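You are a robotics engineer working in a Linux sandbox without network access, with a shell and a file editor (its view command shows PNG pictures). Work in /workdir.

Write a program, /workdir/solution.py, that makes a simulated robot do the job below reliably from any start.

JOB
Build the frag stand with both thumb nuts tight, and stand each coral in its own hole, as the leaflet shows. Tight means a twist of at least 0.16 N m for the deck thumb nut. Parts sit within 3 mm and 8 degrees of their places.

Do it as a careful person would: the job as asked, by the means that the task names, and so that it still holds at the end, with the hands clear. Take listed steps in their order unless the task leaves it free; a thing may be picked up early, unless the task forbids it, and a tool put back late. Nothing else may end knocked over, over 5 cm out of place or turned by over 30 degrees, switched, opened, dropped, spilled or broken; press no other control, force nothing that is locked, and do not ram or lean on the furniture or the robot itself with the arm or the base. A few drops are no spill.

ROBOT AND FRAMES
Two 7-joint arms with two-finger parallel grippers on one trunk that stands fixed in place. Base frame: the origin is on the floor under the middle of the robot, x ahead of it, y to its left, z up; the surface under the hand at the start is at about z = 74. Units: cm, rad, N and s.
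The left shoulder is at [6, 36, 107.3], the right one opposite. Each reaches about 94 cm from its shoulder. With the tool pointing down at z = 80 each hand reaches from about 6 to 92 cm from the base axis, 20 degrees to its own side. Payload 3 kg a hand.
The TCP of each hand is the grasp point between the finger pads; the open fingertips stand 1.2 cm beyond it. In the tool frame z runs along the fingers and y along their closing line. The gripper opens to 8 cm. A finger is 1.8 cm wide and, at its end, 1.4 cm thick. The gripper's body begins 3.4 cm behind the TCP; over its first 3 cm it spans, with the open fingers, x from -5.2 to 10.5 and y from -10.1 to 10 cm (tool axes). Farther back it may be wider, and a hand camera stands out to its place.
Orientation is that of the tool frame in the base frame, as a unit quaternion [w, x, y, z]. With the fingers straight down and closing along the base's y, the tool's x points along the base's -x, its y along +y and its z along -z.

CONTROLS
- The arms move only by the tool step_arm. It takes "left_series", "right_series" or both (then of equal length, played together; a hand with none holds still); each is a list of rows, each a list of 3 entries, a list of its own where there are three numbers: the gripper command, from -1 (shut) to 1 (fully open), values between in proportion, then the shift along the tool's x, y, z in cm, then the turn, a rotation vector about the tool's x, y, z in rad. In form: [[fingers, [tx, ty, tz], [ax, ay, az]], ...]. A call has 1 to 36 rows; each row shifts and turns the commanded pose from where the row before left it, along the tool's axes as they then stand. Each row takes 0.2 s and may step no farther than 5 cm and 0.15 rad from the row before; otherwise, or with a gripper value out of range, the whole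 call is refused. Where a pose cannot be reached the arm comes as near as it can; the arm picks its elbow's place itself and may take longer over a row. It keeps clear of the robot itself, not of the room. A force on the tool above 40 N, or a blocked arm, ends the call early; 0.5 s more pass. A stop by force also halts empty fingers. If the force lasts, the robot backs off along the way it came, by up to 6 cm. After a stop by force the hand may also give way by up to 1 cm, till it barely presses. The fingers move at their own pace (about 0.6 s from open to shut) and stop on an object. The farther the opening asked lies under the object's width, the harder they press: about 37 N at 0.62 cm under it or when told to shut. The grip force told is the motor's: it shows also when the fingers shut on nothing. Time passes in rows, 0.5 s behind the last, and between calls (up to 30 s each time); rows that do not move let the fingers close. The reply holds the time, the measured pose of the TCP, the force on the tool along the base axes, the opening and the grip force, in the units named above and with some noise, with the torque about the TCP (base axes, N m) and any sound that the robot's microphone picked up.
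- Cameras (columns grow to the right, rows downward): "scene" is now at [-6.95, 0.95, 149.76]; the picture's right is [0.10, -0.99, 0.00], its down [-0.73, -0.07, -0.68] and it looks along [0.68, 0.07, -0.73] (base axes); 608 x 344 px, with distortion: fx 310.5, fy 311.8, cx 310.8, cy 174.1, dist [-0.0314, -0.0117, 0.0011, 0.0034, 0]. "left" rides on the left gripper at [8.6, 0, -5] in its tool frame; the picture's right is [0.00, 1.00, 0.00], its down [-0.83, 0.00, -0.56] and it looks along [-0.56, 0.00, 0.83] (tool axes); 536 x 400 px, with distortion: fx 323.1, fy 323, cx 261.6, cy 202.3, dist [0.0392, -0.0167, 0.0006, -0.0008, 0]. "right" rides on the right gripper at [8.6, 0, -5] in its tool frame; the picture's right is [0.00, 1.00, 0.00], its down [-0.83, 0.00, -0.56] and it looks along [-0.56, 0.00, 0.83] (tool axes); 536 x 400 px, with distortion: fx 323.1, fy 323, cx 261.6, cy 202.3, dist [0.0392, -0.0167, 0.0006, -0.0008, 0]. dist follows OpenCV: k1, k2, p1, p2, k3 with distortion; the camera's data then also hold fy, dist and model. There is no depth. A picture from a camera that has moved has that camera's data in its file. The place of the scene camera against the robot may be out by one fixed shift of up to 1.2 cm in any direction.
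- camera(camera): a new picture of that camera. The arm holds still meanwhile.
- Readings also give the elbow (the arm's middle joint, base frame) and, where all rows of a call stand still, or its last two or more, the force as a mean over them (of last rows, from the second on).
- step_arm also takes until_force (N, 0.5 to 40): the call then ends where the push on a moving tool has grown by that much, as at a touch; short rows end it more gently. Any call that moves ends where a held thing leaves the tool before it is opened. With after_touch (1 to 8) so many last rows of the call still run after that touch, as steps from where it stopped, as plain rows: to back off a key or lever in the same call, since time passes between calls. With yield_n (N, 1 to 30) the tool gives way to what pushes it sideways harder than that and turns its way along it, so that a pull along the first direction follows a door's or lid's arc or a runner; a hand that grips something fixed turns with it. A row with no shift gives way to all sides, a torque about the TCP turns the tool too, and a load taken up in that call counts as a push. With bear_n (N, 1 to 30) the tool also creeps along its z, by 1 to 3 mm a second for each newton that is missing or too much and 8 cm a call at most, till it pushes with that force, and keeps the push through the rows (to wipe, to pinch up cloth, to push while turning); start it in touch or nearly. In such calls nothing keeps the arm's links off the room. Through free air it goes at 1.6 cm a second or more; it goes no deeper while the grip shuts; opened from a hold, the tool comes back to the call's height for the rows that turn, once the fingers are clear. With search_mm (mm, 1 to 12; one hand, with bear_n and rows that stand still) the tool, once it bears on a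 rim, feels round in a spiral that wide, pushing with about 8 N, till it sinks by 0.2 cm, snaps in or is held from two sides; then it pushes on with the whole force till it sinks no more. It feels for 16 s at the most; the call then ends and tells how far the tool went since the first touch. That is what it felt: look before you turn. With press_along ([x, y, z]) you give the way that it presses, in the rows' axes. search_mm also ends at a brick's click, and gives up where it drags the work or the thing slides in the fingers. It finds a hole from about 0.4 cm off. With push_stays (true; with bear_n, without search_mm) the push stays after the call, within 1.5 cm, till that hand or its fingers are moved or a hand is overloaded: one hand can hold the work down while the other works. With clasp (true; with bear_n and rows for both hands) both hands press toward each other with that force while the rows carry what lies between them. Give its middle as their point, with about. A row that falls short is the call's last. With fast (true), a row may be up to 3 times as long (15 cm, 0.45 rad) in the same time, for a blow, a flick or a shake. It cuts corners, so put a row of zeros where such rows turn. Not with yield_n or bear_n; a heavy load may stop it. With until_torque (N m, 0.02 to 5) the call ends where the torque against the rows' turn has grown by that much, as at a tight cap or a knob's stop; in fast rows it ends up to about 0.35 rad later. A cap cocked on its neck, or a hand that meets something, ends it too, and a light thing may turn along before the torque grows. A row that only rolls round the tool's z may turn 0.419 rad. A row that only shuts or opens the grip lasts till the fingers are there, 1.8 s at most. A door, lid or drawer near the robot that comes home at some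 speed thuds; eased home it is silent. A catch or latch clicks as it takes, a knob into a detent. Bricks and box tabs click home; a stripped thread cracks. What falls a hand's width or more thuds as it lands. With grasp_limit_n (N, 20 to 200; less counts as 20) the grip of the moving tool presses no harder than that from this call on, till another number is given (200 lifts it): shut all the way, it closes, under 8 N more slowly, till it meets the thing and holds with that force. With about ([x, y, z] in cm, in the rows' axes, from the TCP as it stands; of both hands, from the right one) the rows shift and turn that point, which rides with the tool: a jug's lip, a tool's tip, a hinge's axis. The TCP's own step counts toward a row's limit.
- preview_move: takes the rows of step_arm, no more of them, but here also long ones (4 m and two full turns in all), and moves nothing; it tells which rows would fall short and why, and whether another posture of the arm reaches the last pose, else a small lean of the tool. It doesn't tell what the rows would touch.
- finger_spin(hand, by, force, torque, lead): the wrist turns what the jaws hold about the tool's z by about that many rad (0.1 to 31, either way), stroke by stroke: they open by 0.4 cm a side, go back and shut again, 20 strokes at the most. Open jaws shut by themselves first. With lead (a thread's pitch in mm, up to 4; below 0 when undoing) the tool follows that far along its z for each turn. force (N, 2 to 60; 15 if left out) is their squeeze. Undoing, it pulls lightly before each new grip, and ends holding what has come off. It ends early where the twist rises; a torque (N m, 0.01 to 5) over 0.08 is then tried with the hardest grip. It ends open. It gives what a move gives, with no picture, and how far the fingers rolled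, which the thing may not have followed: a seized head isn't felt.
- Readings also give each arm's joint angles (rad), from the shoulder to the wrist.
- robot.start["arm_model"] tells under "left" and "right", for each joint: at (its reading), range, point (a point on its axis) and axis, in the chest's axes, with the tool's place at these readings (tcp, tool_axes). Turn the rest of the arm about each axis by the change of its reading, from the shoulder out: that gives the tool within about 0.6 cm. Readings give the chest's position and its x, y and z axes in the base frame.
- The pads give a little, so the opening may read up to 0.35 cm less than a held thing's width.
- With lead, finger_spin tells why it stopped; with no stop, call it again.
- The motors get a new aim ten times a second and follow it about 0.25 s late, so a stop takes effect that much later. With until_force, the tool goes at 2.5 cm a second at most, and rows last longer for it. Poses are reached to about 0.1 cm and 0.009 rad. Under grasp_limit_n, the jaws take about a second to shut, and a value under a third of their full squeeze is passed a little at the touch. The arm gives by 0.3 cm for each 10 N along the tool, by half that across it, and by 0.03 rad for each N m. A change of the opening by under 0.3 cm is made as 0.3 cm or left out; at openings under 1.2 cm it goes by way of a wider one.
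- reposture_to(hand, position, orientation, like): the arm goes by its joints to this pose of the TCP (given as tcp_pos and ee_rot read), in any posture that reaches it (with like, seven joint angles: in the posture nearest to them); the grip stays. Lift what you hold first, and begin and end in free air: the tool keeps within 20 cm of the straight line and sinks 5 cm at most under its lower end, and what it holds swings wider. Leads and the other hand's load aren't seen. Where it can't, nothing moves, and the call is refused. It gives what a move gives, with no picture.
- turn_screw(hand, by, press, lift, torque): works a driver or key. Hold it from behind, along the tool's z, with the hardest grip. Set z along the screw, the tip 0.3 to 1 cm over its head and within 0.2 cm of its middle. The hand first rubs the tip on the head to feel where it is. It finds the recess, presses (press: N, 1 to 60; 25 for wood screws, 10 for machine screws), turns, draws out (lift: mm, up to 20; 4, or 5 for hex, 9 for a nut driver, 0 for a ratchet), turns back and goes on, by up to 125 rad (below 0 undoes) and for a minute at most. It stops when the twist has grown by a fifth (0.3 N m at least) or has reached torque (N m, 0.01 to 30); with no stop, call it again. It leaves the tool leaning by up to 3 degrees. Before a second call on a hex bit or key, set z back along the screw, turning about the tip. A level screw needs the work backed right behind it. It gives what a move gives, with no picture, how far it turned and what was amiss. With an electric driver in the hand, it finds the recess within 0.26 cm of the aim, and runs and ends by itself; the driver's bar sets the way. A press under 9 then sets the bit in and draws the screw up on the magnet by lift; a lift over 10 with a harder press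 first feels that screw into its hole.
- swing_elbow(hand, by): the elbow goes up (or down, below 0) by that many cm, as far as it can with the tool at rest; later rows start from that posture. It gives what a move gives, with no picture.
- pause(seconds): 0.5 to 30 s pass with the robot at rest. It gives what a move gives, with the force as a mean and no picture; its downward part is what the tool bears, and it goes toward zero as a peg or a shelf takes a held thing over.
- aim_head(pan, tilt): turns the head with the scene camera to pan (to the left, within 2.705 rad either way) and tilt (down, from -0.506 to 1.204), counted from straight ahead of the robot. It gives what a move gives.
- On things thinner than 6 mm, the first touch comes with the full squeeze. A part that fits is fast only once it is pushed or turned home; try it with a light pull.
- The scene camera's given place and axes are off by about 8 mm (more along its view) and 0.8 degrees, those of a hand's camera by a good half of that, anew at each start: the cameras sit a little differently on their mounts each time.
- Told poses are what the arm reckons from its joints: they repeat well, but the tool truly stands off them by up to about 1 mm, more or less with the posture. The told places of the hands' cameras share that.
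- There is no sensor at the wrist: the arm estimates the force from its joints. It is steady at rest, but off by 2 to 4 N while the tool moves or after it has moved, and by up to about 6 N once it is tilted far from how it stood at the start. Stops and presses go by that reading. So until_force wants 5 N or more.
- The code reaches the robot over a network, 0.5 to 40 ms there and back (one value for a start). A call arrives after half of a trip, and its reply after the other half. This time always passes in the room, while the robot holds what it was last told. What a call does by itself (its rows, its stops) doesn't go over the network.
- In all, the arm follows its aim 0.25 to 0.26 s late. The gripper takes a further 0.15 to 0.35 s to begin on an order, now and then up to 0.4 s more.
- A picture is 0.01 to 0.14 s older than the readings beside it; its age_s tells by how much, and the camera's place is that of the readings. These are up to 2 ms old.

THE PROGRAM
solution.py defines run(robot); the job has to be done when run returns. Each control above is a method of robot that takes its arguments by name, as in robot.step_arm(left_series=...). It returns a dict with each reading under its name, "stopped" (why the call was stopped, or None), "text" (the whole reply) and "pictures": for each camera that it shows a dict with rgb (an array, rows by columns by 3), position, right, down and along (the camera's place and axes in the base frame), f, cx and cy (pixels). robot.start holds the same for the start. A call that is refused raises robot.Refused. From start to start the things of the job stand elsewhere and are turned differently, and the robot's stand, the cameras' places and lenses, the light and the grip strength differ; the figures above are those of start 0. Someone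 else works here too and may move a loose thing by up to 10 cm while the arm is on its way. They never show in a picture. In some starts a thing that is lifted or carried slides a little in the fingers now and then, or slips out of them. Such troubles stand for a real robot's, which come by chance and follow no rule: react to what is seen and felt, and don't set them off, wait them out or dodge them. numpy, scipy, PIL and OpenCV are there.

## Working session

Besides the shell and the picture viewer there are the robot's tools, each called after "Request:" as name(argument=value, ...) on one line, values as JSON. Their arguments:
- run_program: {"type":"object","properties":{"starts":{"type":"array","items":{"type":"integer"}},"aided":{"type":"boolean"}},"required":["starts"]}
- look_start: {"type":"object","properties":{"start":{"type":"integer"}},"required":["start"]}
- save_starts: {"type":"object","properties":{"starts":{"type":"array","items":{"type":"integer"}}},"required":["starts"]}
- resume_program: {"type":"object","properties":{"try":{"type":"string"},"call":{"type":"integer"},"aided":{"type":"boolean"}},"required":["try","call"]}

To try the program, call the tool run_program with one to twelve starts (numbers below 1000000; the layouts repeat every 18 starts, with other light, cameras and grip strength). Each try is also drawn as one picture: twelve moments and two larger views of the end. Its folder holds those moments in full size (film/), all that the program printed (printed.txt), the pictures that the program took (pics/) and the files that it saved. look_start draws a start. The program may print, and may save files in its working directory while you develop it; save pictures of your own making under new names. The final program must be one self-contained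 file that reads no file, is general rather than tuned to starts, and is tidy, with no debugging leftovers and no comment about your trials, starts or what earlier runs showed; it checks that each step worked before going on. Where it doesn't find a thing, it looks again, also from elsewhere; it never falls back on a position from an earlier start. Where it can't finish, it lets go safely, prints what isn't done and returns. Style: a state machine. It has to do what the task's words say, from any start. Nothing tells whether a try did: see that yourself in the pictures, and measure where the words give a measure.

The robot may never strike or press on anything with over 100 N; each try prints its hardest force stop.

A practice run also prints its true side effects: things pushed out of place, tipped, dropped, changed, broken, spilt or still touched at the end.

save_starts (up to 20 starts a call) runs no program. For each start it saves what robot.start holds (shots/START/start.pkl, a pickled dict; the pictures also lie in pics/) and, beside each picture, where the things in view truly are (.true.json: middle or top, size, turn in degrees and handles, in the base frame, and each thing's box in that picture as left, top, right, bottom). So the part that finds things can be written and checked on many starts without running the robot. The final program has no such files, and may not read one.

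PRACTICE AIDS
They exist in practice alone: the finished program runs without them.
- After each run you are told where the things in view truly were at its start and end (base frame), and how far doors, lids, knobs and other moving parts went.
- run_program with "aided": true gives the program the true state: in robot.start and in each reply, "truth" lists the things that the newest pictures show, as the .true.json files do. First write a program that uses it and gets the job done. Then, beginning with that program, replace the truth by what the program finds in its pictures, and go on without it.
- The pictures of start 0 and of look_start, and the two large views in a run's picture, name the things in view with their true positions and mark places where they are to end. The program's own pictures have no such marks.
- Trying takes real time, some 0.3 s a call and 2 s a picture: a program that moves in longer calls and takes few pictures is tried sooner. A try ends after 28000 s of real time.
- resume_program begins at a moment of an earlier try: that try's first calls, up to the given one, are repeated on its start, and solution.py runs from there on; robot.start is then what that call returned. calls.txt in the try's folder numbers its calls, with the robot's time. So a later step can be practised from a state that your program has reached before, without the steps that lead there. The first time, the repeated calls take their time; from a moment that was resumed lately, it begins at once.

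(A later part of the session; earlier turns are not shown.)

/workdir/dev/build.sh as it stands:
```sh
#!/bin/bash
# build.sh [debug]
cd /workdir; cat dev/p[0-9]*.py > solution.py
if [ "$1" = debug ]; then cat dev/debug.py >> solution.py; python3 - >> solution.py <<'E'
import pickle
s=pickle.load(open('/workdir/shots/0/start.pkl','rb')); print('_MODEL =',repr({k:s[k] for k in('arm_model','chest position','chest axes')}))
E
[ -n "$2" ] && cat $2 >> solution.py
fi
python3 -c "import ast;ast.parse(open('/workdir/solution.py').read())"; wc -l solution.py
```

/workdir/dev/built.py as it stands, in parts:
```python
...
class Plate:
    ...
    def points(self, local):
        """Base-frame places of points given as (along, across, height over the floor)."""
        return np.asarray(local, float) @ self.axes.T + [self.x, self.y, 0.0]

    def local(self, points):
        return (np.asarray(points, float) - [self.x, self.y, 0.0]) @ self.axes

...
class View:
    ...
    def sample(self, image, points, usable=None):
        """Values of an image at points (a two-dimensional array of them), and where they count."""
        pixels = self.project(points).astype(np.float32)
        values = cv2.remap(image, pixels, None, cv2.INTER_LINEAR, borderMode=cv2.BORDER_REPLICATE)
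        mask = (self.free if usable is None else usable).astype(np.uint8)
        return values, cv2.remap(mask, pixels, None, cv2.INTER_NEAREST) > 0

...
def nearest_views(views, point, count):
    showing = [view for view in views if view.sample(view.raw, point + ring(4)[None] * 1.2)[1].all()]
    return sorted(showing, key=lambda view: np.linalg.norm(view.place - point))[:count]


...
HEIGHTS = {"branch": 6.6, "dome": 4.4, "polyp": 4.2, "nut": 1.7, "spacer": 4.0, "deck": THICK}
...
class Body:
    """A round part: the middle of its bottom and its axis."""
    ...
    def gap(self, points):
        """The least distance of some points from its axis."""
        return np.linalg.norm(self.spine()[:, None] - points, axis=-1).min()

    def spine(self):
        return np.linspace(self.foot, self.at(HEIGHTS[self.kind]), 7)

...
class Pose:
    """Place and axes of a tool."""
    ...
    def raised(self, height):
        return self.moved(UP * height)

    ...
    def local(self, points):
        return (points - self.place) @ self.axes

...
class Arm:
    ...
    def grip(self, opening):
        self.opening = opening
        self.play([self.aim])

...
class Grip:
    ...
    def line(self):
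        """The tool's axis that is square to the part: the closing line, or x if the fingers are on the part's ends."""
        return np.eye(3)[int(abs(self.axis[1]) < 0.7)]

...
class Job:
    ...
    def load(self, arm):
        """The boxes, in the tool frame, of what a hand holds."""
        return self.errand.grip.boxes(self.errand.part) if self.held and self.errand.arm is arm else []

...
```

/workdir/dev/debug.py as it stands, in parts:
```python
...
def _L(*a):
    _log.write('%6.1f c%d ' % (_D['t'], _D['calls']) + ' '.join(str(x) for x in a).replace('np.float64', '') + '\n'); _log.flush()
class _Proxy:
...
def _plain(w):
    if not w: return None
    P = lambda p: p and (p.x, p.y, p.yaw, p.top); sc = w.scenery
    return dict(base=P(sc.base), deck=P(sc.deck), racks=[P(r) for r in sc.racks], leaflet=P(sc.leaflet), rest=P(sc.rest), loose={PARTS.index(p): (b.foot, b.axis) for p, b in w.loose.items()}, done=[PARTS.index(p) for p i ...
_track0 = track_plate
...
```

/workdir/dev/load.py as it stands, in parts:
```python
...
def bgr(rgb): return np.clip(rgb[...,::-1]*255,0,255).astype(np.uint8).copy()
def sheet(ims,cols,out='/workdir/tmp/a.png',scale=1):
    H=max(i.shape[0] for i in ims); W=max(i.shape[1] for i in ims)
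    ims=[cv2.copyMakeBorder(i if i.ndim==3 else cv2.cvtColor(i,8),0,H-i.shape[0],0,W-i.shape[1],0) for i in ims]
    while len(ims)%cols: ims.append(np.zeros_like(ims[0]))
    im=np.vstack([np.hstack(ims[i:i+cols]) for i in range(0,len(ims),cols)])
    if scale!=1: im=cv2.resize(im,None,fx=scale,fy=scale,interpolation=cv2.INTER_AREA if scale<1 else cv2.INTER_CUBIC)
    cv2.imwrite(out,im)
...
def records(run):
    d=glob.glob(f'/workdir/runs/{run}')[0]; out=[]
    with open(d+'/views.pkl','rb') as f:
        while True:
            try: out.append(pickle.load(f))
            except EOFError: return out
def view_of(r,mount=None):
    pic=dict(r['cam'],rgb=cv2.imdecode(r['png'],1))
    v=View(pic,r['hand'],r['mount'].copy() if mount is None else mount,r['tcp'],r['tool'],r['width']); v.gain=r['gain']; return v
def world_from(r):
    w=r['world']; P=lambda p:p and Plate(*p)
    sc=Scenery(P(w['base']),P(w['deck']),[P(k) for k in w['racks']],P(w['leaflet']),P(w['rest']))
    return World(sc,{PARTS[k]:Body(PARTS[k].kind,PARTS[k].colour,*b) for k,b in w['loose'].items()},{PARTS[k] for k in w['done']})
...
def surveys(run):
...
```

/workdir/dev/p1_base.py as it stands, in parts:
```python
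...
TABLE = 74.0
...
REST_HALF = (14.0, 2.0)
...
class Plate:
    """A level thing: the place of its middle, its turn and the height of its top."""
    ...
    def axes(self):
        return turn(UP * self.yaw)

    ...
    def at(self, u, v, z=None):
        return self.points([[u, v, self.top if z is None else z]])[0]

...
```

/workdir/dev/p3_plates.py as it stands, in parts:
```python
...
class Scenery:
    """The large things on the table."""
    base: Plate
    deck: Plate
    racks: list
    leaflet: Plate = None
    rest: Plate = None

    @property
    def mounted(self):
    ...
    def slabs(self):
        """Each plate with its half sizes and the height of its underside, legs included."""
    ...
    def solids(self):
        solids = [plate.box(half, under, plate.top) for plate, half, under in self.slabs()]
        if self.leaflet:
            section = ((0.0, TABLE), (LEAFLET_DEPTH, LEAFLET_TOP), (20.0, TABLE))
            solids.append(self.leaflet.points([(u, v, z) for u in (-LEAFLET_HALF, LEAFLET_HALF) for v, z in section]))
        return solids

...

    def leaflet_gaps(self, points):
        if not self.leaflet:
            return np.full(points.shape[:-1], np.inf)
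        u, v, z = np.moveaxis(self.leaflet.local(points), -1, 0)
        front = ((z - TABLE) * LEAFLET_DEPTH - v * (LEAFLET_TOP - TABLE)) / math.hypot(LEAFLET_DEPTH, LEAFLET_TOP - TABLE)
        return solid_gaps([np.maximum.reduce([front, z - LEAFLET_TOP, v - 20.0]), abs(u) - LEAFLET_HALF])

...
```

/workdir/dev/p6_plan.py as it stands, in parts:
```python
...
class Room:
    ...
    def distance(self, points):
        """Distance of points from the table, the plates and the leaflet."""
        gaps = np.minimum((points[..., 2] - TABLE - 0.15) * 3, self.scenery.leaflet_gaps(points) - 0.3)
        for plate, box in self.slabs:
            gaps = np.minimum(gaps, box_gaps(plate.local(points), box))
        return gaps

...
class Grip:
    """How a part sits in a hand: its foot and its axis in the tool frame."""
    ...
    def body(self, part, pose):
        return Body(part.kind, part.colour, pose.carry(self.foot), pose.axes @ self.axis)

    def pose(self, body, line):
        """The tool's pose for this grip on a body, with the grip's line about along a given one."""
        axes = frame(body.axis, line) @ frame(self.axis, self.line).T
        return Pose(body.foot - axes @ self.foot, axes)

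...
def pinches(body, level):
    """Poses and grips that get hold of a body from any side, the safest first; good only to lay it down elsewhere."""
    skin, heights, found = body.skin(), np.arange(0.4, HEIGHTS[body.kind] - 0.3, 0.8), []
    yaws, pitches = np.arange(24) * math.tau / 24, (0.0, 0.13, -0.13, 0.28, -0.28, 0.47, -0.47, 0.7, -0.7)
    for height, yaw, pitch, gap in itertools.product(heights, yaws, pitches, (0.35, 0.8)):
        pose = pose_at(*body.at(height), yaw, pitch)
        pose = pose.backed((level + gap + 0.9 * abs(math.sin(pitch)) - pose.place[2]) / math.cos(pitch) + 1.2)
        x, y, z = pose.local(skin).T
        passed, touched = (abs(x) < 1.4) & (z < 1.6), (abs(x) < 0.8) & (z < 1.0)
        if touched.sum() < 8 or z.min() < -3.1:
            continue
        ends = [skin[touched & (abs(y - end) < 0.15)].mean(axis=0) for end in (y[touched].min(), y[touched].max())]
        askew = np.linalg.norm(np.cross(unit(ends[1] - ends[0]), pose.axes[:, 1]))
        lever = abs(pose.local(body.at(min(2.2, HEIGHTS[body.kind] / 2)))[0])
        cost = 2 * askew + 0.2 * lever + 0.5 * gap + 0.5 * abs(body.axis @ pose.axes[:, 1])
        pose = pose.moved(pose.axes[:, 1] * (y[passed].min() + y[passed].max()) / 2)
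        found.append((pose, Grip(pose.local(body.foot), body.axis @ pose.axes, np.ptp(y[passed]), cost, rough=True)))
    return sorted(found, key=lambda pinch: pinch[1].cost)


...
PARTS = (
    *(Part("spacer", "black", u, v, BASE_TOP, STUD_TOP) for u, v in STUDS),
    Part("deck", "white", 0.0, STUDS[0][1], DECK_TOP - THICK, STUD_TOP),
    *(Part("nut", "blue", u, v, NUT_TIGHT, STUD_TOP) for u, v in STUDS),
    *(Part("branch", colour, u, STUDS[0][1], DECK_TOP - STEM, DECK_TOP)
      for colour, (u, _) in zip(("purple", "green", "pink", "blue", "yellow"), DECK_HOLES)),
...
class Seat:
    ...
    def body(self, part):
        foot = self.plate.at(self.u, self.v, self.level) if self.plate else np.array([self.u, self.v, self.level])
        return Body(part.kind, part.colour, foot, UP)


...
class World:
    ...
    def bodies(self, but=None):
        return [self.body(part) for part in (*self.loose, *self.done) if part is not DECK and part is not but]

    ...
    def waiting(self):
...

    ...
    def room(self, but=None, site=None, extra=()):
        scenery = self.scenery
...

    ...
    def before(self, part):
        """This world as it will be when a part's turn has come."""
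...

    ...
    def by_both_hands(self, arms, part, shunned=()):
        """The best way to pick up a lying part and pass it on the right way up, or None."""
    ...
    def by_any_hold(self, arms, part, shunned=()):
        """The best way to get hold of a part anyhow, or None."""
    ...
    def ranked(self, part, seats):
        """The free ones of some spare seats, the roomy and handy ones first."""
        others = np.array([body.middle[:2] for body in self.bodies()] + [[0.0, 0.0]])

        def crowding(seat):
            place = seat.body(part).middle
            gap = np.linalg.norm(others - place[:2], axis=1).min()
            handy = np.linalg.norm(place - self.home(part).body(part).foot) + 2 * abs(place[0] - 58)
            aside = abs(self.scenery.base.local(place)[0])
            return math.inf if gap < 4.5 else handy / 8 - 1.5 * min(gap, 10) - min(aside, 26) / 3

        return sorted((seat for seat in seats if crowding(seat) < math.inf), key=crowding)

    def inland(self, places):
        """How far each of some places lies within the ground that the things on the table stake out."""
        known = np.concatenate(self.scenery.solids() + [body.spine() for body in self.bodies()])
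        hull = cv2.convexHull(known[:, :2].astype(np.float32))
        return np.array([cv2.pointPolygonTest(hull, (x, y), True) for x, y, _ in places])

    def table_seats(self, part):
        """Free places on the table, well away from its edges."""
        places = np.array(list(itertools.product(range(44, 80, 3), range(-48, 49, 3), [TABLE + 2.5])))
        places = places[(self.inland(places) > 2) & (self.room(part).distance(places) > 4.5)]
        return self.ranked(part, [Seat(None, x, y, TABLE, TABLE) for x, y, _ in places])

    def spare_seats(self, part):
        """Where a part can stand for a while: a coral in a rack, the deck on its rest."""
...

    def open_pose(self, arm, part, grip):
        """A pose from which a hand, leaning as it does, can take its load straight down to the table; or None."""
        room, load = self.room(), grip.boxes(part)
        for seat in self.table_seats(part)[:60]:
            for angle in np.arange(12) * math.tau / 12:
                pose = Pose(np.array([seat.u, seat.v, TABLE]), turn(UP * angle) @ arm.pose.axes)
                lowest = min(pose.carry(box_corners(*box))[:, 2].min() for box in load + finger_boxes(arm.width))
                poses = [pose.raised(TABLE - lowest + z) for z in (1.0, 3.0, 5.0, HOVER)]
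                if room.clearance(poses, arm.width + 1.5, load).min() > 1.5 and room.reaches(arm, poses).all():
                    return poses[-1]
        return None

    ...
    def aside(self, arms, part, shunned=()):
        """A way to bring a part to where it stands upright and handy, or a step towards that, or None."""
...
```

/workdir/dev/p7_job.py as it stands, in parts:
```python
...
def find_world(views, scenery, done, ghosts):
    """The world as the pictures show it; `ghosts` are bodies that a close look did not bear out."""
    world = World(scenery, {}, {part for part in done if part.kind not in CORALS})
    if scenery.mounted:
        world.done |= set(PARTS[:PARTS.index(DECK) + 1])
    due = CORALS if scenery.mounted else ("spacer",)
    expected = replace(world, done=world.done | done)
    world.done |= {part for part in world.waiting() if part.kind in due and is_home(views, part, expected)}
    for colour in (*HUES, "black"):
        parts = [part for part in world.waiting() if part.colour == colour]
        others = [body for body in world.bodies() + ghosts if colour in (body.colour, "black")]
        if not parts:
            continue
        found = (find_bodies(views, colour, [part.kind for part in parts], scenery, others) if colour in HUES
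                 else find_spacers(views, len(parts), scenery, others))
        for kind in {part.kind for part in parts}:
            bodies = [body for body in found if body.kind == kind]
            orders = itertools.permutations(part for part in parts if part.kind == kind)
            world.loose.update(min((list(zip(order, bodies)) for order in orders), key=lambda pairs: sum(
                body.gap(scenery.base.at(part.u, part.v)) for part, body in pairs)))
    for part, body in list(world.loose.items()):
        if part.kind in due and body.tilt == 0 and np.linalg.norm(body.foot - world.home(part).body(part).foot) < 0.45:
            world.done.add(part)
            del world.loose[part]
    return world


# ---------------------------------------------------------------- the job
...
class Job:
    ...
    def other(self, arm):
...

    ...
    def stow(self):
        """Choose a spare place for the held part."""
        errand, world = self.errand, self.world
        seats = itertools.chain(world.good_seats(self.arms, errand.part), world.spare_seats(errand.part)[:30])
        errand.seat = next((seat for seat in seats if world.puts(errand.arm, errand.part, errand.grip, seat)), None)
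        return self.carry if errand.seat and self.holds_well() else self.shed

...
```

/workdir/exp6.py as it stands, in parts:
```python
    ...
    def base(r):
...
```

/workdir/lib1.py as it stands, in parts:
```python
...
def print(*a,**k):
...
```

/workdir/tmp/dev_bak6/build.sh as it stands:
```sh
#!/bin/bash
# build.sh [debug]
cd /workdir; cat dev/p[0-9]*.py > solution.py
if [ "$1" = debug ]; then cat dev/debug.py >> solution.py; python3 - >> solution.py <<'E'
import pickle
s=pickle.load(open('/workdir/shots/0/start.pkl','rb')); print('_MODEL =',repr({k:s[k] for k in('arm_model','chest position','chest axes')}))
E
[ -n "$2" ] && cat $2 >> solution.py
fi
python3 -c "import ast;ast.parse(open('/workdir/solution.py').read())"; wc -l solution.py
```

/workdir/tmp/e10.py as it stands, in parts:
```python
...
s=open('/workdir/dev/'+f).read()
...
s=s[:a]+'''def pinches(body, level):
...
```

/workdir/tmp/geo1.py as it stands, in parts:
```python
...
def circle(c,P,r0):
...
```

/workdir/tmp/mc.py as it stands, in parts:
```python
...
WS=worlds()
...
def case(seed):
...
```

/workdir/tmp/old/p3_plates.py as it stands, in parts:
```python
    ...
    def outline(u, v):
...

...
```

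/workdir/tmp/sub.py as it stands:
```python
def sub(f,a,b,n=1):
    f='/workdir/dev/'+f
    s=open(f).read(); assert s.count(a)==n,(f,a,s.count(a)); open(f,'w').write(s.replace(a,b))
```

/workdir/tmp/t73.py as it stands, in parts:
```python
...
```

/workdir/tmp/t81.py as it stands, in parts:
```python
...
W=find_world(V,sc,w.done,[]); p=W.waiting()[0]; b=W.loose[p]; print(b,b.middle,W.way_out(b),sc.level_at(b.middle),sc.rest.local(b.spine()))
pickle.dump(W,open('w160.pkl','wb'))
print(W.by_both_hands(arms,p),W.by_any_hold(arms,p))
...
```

View /workdir/tmp/a.png

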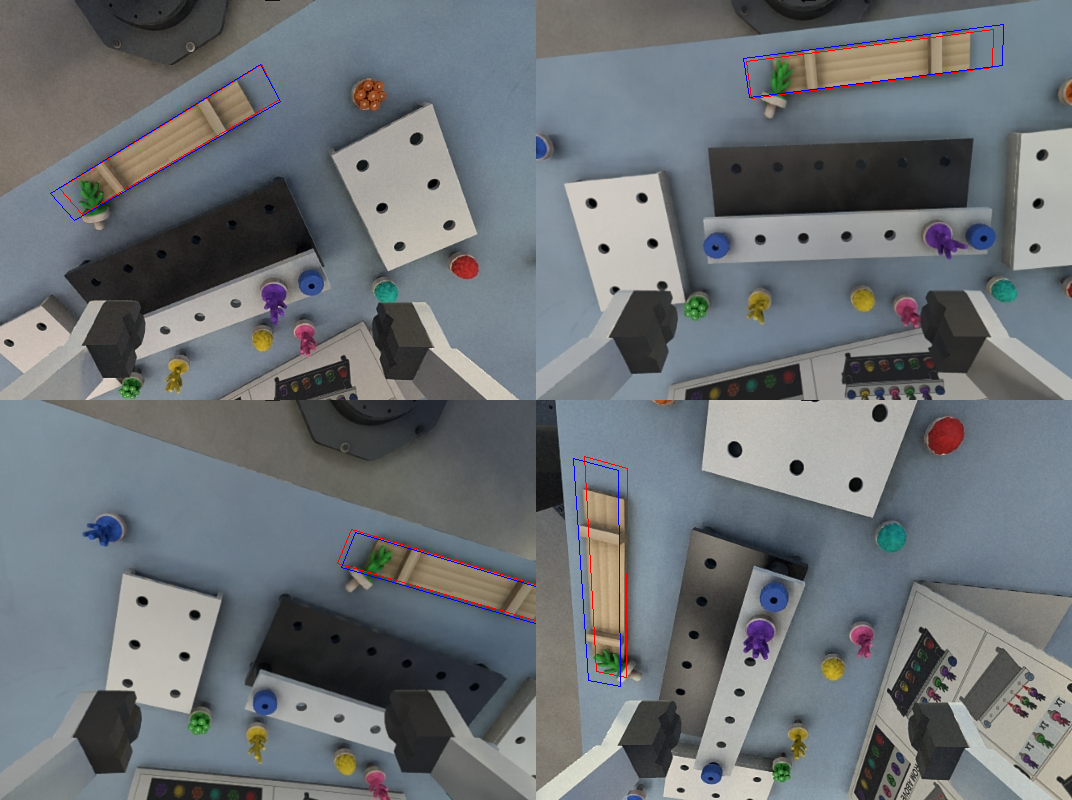

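```bash
cd /workdir/tmp; cat > t82.py <<'E'
from t73 import *
ims=[]
U,Vv=np.meshgrid(np.arange(-15,15,.06),np.arange(-3.6,3.6,.06))
for run in ['040_start160','040_start165','040_start169','040_start158','040_start162','040_start163']:
    first,V,w,truth=surveys(run)[-1]; r=w.scenery.rest; row=[]
    for z in (74.3,74.6,75.8):
        P=r.points(np.dstack([U,Vv,0*U+z])); acc=0;n=1e-6
        for v in nearest_views(V,r.middle,7):
            val,seen=v.sample(v.rgb,P); acc=acc+val*seen[...,None]; n=n+seen[...,None]
        im=bgr(acc/n)
        for u in range(-14,15): cv2.line(im,(int((u+15)/.06),0),(int((u+15)/.06),14 if u%5==0 else 7),(0,0,255))
        for u in range(-3,4): cv2.line(im,(0,int((u+3.6)/.06)),(8,int((u+3.6)/.06)),(0,0,255))
        ims.append(im)
sheet(ims,3)
E
python3 t82.py; grep -n "rest\|REST\|slabs()" ../dev/p*.py | grep -v nearest | cut -c1-190
```

```text
../dev/p1_base.py:28:DECK_REST_TOP, DECK_TOP, DECK_HALF = 76.6, 81.8, (15.0, 2.5)
../dev/p1_base.py:31:REST_HALF = (14.0, 2.0)
../dev/p2_view.py:96:        return values, cv2.remap(mask, pixels, None, cv2.INTER_NEAREST) > 0
../dev/p2_view.py:221:    """The deck on its rest and the racks; can fit the cameras' mounts to their holes on the way."""
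../dev/p2_view.py:225:    for pattern, pitch, top, least in ((DECK_HOLES + DECK_EYES, 4.6, DECK_REST_TOP, 6),
../dev/p2_view.py:237:    decks = [p for p in plates if p.top == DECK_REST_TOP]
../dev/p3_plates.py:148:    """The deck: on its spacers, on its rest or wherever it has come to lie; or None."""
../dev/p3_plates.py:152:    for top in (DECK_REST_TOP, TABLE + THICK, BASE_TOP + THICK, 79.5):
../dev/p3_plates.py:185:    rest: Plate = None
../dev/p3_plates.py:196:        if self.rest:
../dev/p3_plates.py:197:            slabs.append((self.rest, REST_HALF, TABLE))
../dev/p3_plates.py:206:        solids = [plate.box(half, under, plate.top) for plate, half, under in self.slabs()]
../dev/p3_plates.py:213:        """Height of the surface on which a thing seen at a point rests."""
../dev/p3_plates.py:214:        return max([TABLE] + [plate.top for plate, half, _ in self.slabs()
../dev/p3_plates.py:235:                  for plate, half, _ in self.slabs()]
../dev/p3_plates.py:241:        for plate, half, _ in self.slabs():
../dev/p3_plates.py:255:        for plate, half, _ in self.slabs():
../dev/p3_plates.py:266:    rest = known.rest if known else deck and replace(deck, top=deck.top - THICK)
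../dev/p3_plates.py:276:    scenery = Scenery(base, deck, racks, None, rest)
../dev/p4_parts.py:242:    """The places where most pictures show a patch of a colour, the clearest first."""
../dev/p4_parts.py:243:    leaflet = scenery.solids()[len(scenery.slabs()):]
../dev/p4z_spacers.py:32:    rests = replace(scenery, leaflet=None).gaps(body.skin()).min() < 0.4 and scenery.gaps(body.spine()[2:-2]).min() > 0.5
../dev/p4z_spacers.py:35:    return body, (rests and bare) * np.minimum(signs, 1.0).prod()
../dev/p5_arm.py:153:        """One pose for each row of a move through waypoints, with a rest at each corner."""
../dev/p6_plan.py:32:        for plate, half, under in scenery.slabs():
../dev/p6_plan.py:396:            fallen = scenery.deck is not None and scenery.deck.top < DECK_REST_TOP
../dev/p6_plan.py:397:            scenery = replace(scenery, deck=None, rest=scenery.rest if fallen else None)
../dev/p6_plan.py:414:        for plate, half, _ in self.scenery.slabs() if body.tilt > 0 else ():
../dev/p6_plan.py:512:        """Where a part can stand for a while: a coral in a rack, the deck on its rest."""
../dev/p6_plan.py:513:        racks, rest = self.scenery.racks, self.scenery.rest
../dev/p6_plan.py:515:            return [Seat(rest, 0.0, 0.0, rest.top, rest.top)]
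../dev/p7_job.py:357:            if seat.plate and seat.plate is not self.world.scenery.rest:
../dev/p7_job.py:405:            world.scenery.deck = mounted_deck(seat.plate) if seat.final else replace(seat.plate, top=DECK_REST_TOP)
```

View /workdir/tmp/a.png

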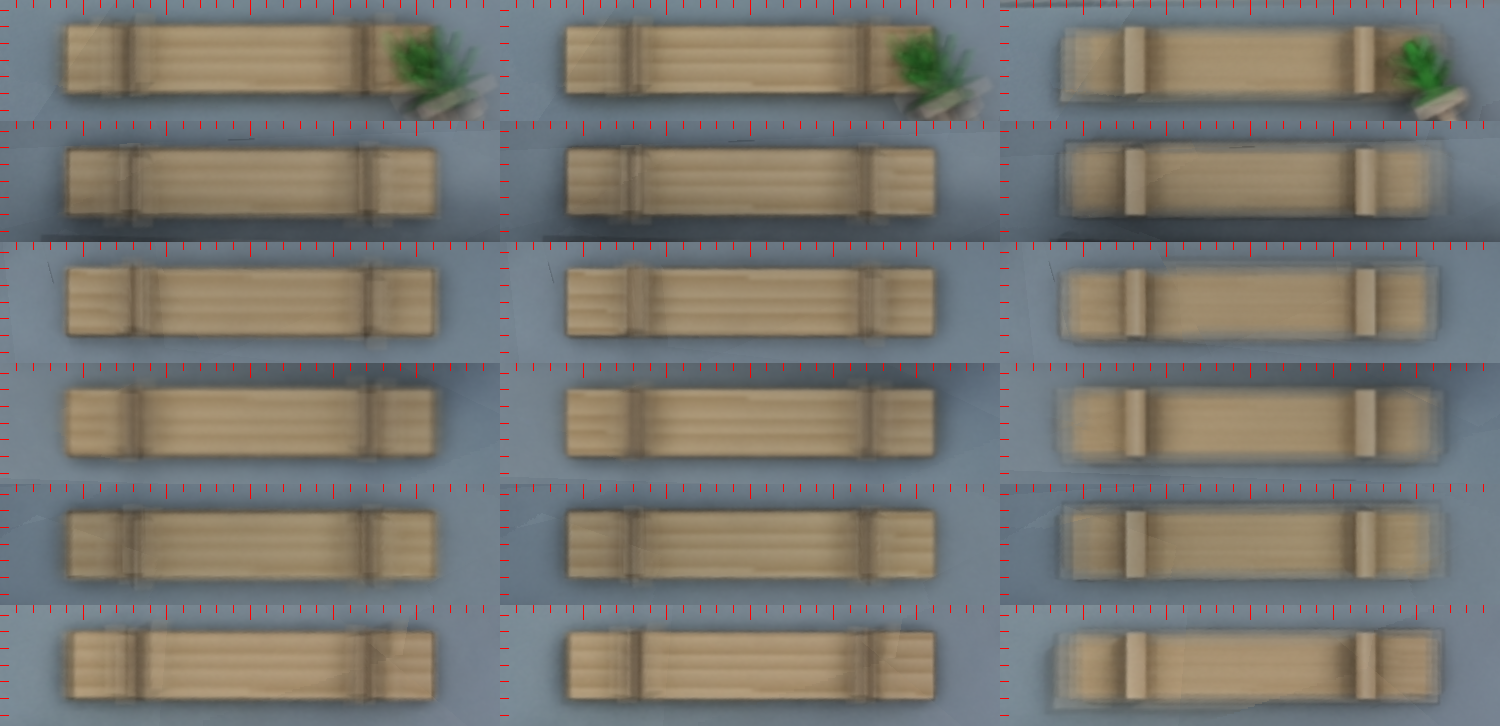

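```bash
cd /workdir/tmp; python3 - <<'E'
from sub import sub
sub('p1_base.py',"REST_HALF = (14.0, 2.0)\n","REST_TOP, REST_HALF = 74.6, (11.0, 2.0)\nREST_BARS, BAR_HALF = (-6.9, 6.9), (0.6, 2.0)\n")
sub('p3_plates.py',"""            slabs.append((self.rest, REST_HALF, TABLE))
""","""            slabs.append((replace(self.rest, top=REST_TOP), REST_HALF, TABLE))
            slabs += [(Plate(*self.rest.at(u, 0.0)[:2], self.rest.yaw, self.rest.top), BAR_HALF, TABLE) for u in REST_BARS]
""")
sub('p6_plan.py',"for plate, half, _ in self.scenery.slabs() if body.tilt > 0 else ():","for plate, half, _ in replace(self.scenery, rest=None).slabs() if body.tilt > 0 else ():")
E
cat > t83.py <<'E'
from t73 import *
W=pickle.load(open('w160.pkl','rb')); p=W.waiting()[0]
for e in (W.by_both_hands(arms,p),W.by_any_hold(arms,p)): print(e and (e.cost,e.grip.lean))
R=records('040_start148'); r=next(r for r in R if r['call']>=727 and r['state']=='take'); W=world_from(r); p=PARTS[r['part']]; g=Grip(*r['grip']); del W.loose[p]
a=arms[1]; a.pose=Pose(r['tcp'],r['tool']); a.width=2.73; print(a.pose.axes[:,2])
seats=W.table_seats(p); print([(s.u,s.v) for s in seats].__repr__().replace('np.float64','')); print(W.open_pose(a,p,g))
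ims=[]
for k in (603,604): 
    r=R[k]; v=view_of(r); b=Body('dome','red',*r['body']); im=bgr(v.rgb); outline(v,b,im); ims.append(im); print(r['grip'])
ims.append(bgr(view_of(R[0+14]).rgb)); ims.append(cv2.imread('../runs/040_start148/film/'+sorted(os.listdir('../runs/040_start148/film'))[0]))
sheet(ims,2)
E
python3 t83.py
```

```text
Traceback (most recent call last):
  File "/workdir/tmp/t83.py", line 3, in <module>
    for e in (W.by_both_hands(arms,p),W.by_any_hold(arms,p)): print(e and (e.cost,e.grip.lean))
              ~~~~~~~~~~~~~~~^^^^^^^^
  File "/workdir/dev/built.py", line 1826, in by_both_hands
    for pick in sorted(self.picks(arm, part, grip, end), key=lambda pick: pick.cost)[:1]]
                       ~~~~~~~~~~^^^^^^^^^^^^^^^^^^^^^^
  File "/workdir/dev/built.py", line 1794, in picks
    room = self.room(part, body.foot if on_plate else None)
  File "/workdir/dev/built.py", line 1764, in room
    return Room(scenery, self.bodies(but), site, extra)
  File "/workdir/dev/built.py", line 1394, in __init__
    points = [body.skin() for body in bodies] + list(extra)
              ~~~~~~~~~^^
  File "/workdir/dev/built.py", line 756, in skin
    for low, high, radius, solid in SHAPES[self.kind][:, :4]
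                                    ~~~~~~^^^^^^^^^^^
KeyError: 'deck'
```

View /workdir/tmp/a.png

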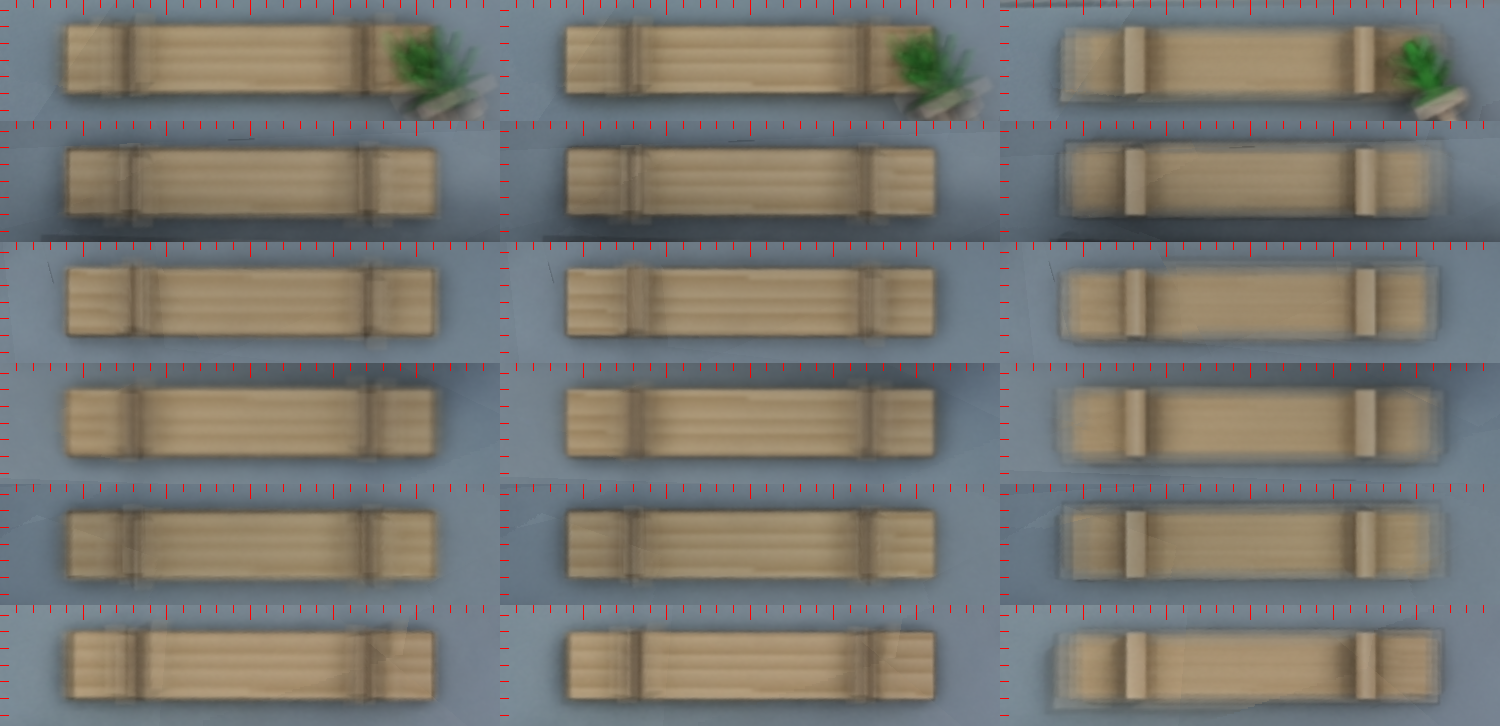

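```bash
cd /workdir/tmp; sed -i "2s/; p=W/; W.done={PARTS[PARTS.index(q)] for q in W.done}; W.loose={PARTS[PARTS.index(q)]:b for q,b in W.loose.items()}; p=W/" t83.py; python3 t83.py
```

```text
(np.float64(0.5021541094664269), 90)
(np.float64(0.5623582616867695), -68)
[-0.    0.05 -1.  ]
[]
None
(array([ 3.47, -0.01,  2.27]), array([-0.96, -0.02, -0.27]), np.float64(2.8879407731346705))
(array([ 3.47, -0.01,  2.27]), array([-0.96, -0.02, -0.27]), np.float64(2.8879407731346705))
```

View /workdir/tmp/a.png

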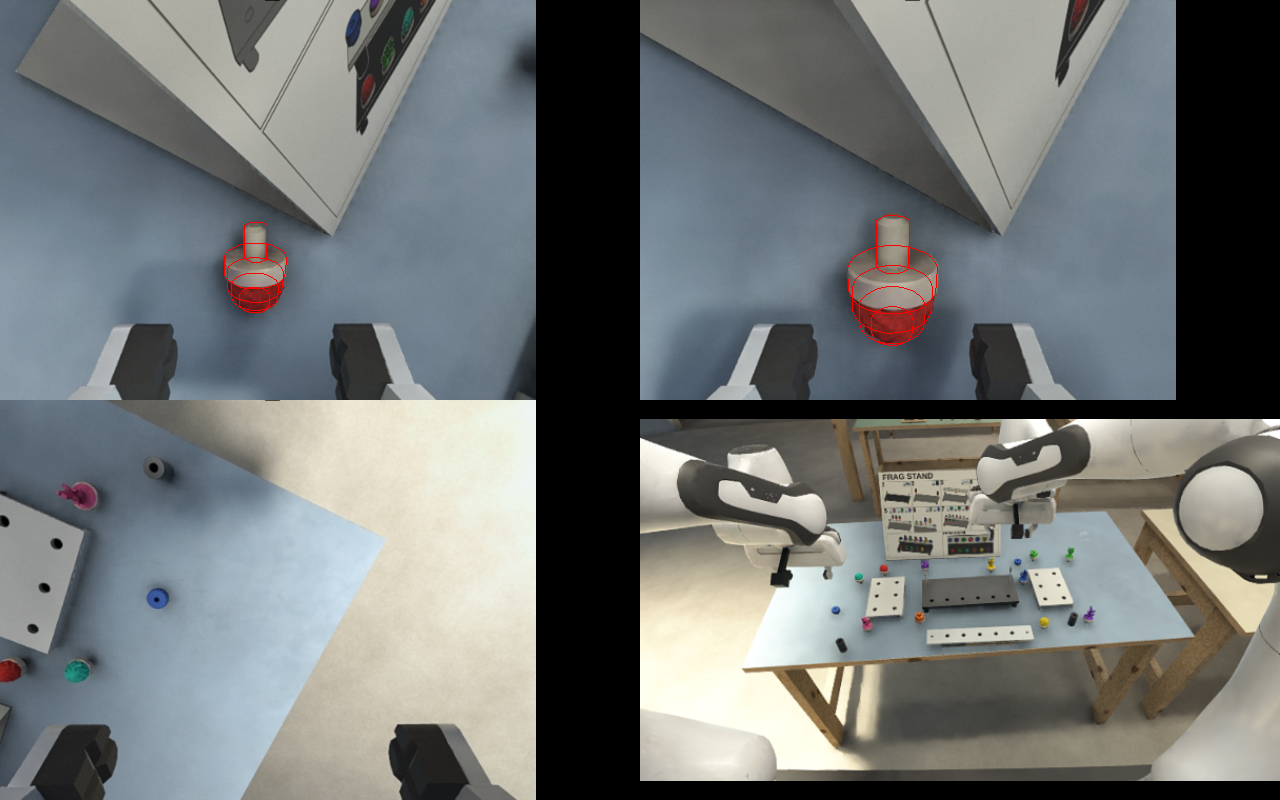

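```bash
cd /workdir/tmp; python3 - <<'E'
from sub import sub
sub('p6_plan.py',"""    skin, heights, found = body.skin(), np.arange(0.4, HEIGHTS[body.kind] - 0.3, 0.8), []
""","""    untapered = 3.0 if body.kind == "dome" else HEIGHTS[body.kind] - 0.3
    skin, heights, found = body.skin(), np.arange(0.4, untapered, 0.8), []
""")
sub('p3_plates.py','''    """The large things on the table."""''','''    """The large things on the table, and the places where the parts stood at first."""''')
sub('p3_plates.py',"""    rest: Plate = None
""","""    rest: Plate = None
    footprints: tuple = ()
""")
sub('p3_plates.py',"""    def leaflet_gaps(self, points):""",'''    def inland(self, places):
        """How far each of some places lies within the part of the table that the things stake out."""
        hull = cv2.convexHull(np.vstack([*self.solids(), *self.footprints])[:, :2].astype(np.float32))
        return np.array([cv2.pointPolygonTest(hull, (x, y), True) for x, y, _ in places])

    def leaflet_gaps(self, points):''')
sub('p3_plates.py',"scenery = Scenery(base, deck, racks, None, rest)","scenery = Scenery(base, deck, racks, None, rest, known.footprints if known else ())")
sub('p6_plan.py','''    def inland(self, places):
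        """How far each of some places lies within the ground that the things on the table stake out."""
        known = np.concatenate(self.scenery.solids() + [body.spine() for body in self.bodies()])
        hull = cv2.convexHull(known[:, :2].astype(np.float32))
        return np.array([cv2.pointPolygonTest(hull, (x, y), True) for x, y, _ in places])

''','')
sub('p6_plan.py','''        places = np.array(list(itertools.product(range(44, 80, 3), range(-48, 49, 3), [TABLE + 2.5])))
        places = places[(self.inland(places) > 2) & (self.room(part).distance(places) > 4.5)]
''','''        places = np.array(list(itertools.product(range(42, 82, 2), range(-56, 57, 2), [TABLE + 2.0])))
        places = places[(self.scenery.inland(places) > 2) & (self.room(part).distance(places) > 4.0)]
''')
sub('p7_job.py',"""            del world.loose[part]
    return world
""","""            del world.loose[part]
    scenery.footprints = scenery.footprints or tuple(body.middle for body in world.bodies())
    return world
""")
E
cat >> ../dev/load.py <<'E'
_wf=world_from
def world_from(r):
    w=_wf(r); w.scenery.footprints=r['world'].get('footprints') or tuple(b.middle for b in w.bodies()); return w
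E
sed -i 's/rest=P(sc.rest), loose/rest=P(sc.rest), footprints=sc.footprints, loose/' ../dev/debug.py
cat > t84.py <<'E'
from mc import *
ims=[]
for L in sorted(WS):
    W0=world_from(WS[L]); o=[]
    im=np.full((260,400,3),255,np.uint8); px=lambda p:(int(200-p[1]*3),int(350-p[0]*3))
    for s in W0.scenery.solids(): cv2.polylines(im,[cv2.convexHull(np.array([px(p) for p in s]))],True,(0,0,0))
    for b in W0.bodies(): cv2.circle(im,px(b.middle),4,(0,0,0))
    for k,c in ((15,(0,200,0)),(0,(0,0,255))):
        p=PARTS[k]; W=W0.before(p); del W.loose[p]; S_=W.table_seats(p); o.append(len(S_))
        for j,s in enumerate(S_): cv2.circle(im,px((s.u,s.v)),4 if j==0 else 1,c,-1)
    print(L,o,end='; '); ims.append(im)
sheet(ims,4)
E
python3 t84.py
```

```text
0 [104, 53]; 1 [160, 112]; 2 [63, 26]; 3 [131, 76]; 4 [82, 39]; 5 [173, 82]; 6 [61, 24]; 7 [117, 57]; 8 [101, 54]; 9 [122, 44]; 10 [132, 64]; 11 [180, 101]; 12 [137, 74]; 13 [107, 41]; 14 [112, 43]; 15 [62, 20]; 16 [150, 77]; 17 [153, 74]; 
```

View /workdir/tmp/a.png

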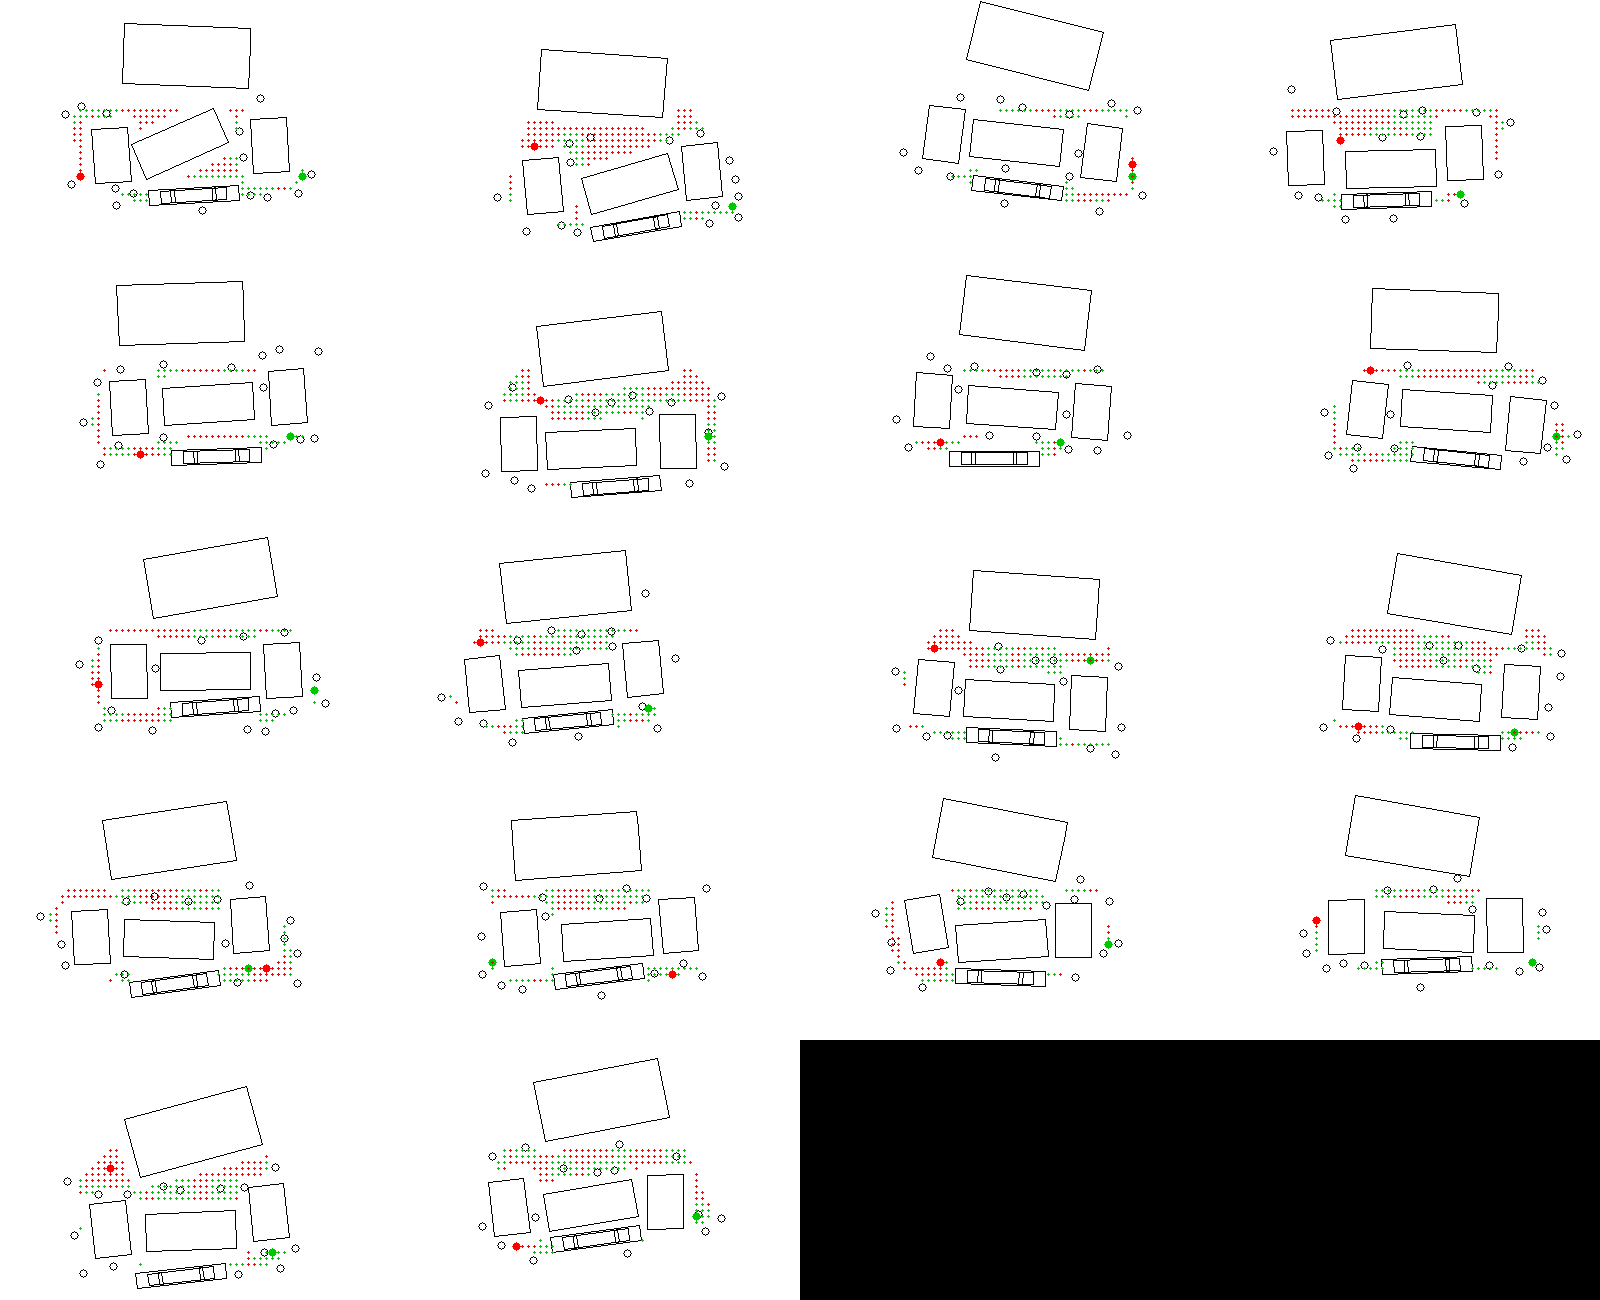

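```bash
cd /workdir/tmp; python3 - <<'E'
from sub import sub
sub('p6_plan.py',"""            aside = abs(self.scenery.base.local(place)[0])
            return math.inf if gap < 4.5 else handy / 8 - 1.5 * min(gap, 10) - min(aside, 26) / 3

        return sorted((seat for seat in seats if crowding(seat) < math.inf), key=crowding)
""","""            aside, inland = abs(self.scenery.base.local(place)[0]), self.scenery.inland([place])[0]
            return math.inf if gap < 4.5 else handy / 8 - 1.5 * min(gap, 10) - min(aside, 26) / 3 - min(inland, 7) / 3

        chosen = []
        for seat in sorted((seat for seat in seats if crowding(seat) < math.inf), key=crowding):
            if all(other.body(part).gap(seat.body(part).foot) > 3.5 for other in chosen):
                chosen.append(seat)
        return chosen
""")
sub('p6_plan.py','''"""The free ones of some spare seats, the roomy and handy ones first."""''','''"""The free and distinct ones of some spare seats, the roomy and handy ones first."""''')
sub('p6_plan.py',"for seat in self.table_seats(part)[:60]:","for seat in self.table_seats(part):")
sub('p7_job.py',"world.spare_seats(errand.part)[:30])","world.spare_seats(errand.part))")
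E
cat > t85.py <<'E'
from mc import *
# a toppled part is pinched, laid down in the open, and must then allow a hand-over
for seed in range(*map(int,sys.argv[1].split(':'))):
    L,W,p=case(seed); W.scenery.footprints=world_from(WS[L]).scenery.footprints; t0=time.time()
    e=W.by_any_hold(arms,p)
    if not e: print(seed,L,p,'no pinch',W.loose[p].middle); continue
    a=e.arm; keep=a.pose,a.width; a.pose,a.width=e.pick.pose,min(e.grip.width,3); del W.loose[p]
    pose=W.open_pose(a,p,e.grip); a.pose,a.width=keep
    if not pose: print(seed,L,p,'NO OPEN POSE',e.pick.pose.axes[:,2]); continue
    pose=pose.raised(e.pick.pose.place[2]-pose.place[2]); W.loose[p]=e.grip.body(p,pose)
    f=W.aside(arms,p)
    if not(f and f.meeting): print(seed,L,p,a.hand,pose.place,'then',f and ('meet' if f.meeting else 'SHIFT',round(f.cost,1)),round(time.time()-t0),flush=True)
print('end')
E
(timeout 560 python3 t85.py 0:45 > o1.txt 2>&1 &  timeout 560 python3 t85.py 45:90 > o2.txt 2>&1; wait); cat o1.txt o2.txt
```

```text
31 9 yellow dome coral no pinch [ 92.72 -13.88  75.5 ]
end
51 6 purple polyp coral no pinch [76.92  7.39 75.45]
end
```

```bash
cd /workdir; cat dev/x_chaos.py > tmp/x1.py; echo "CHAOS = dict(coral=(0.5,5), spacer=(0.5,1), nut=(0.5,1)); CHAOS_END = 99; CHAOS_ROWS = (4, 11)" >> tmp/x1.py; dev/build.sh; python3 tmp/names.py | tail -1; dev/build.sh debug tmp/x1.py
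```

```text
2494 solution.py
long []
2645 solution.py
```

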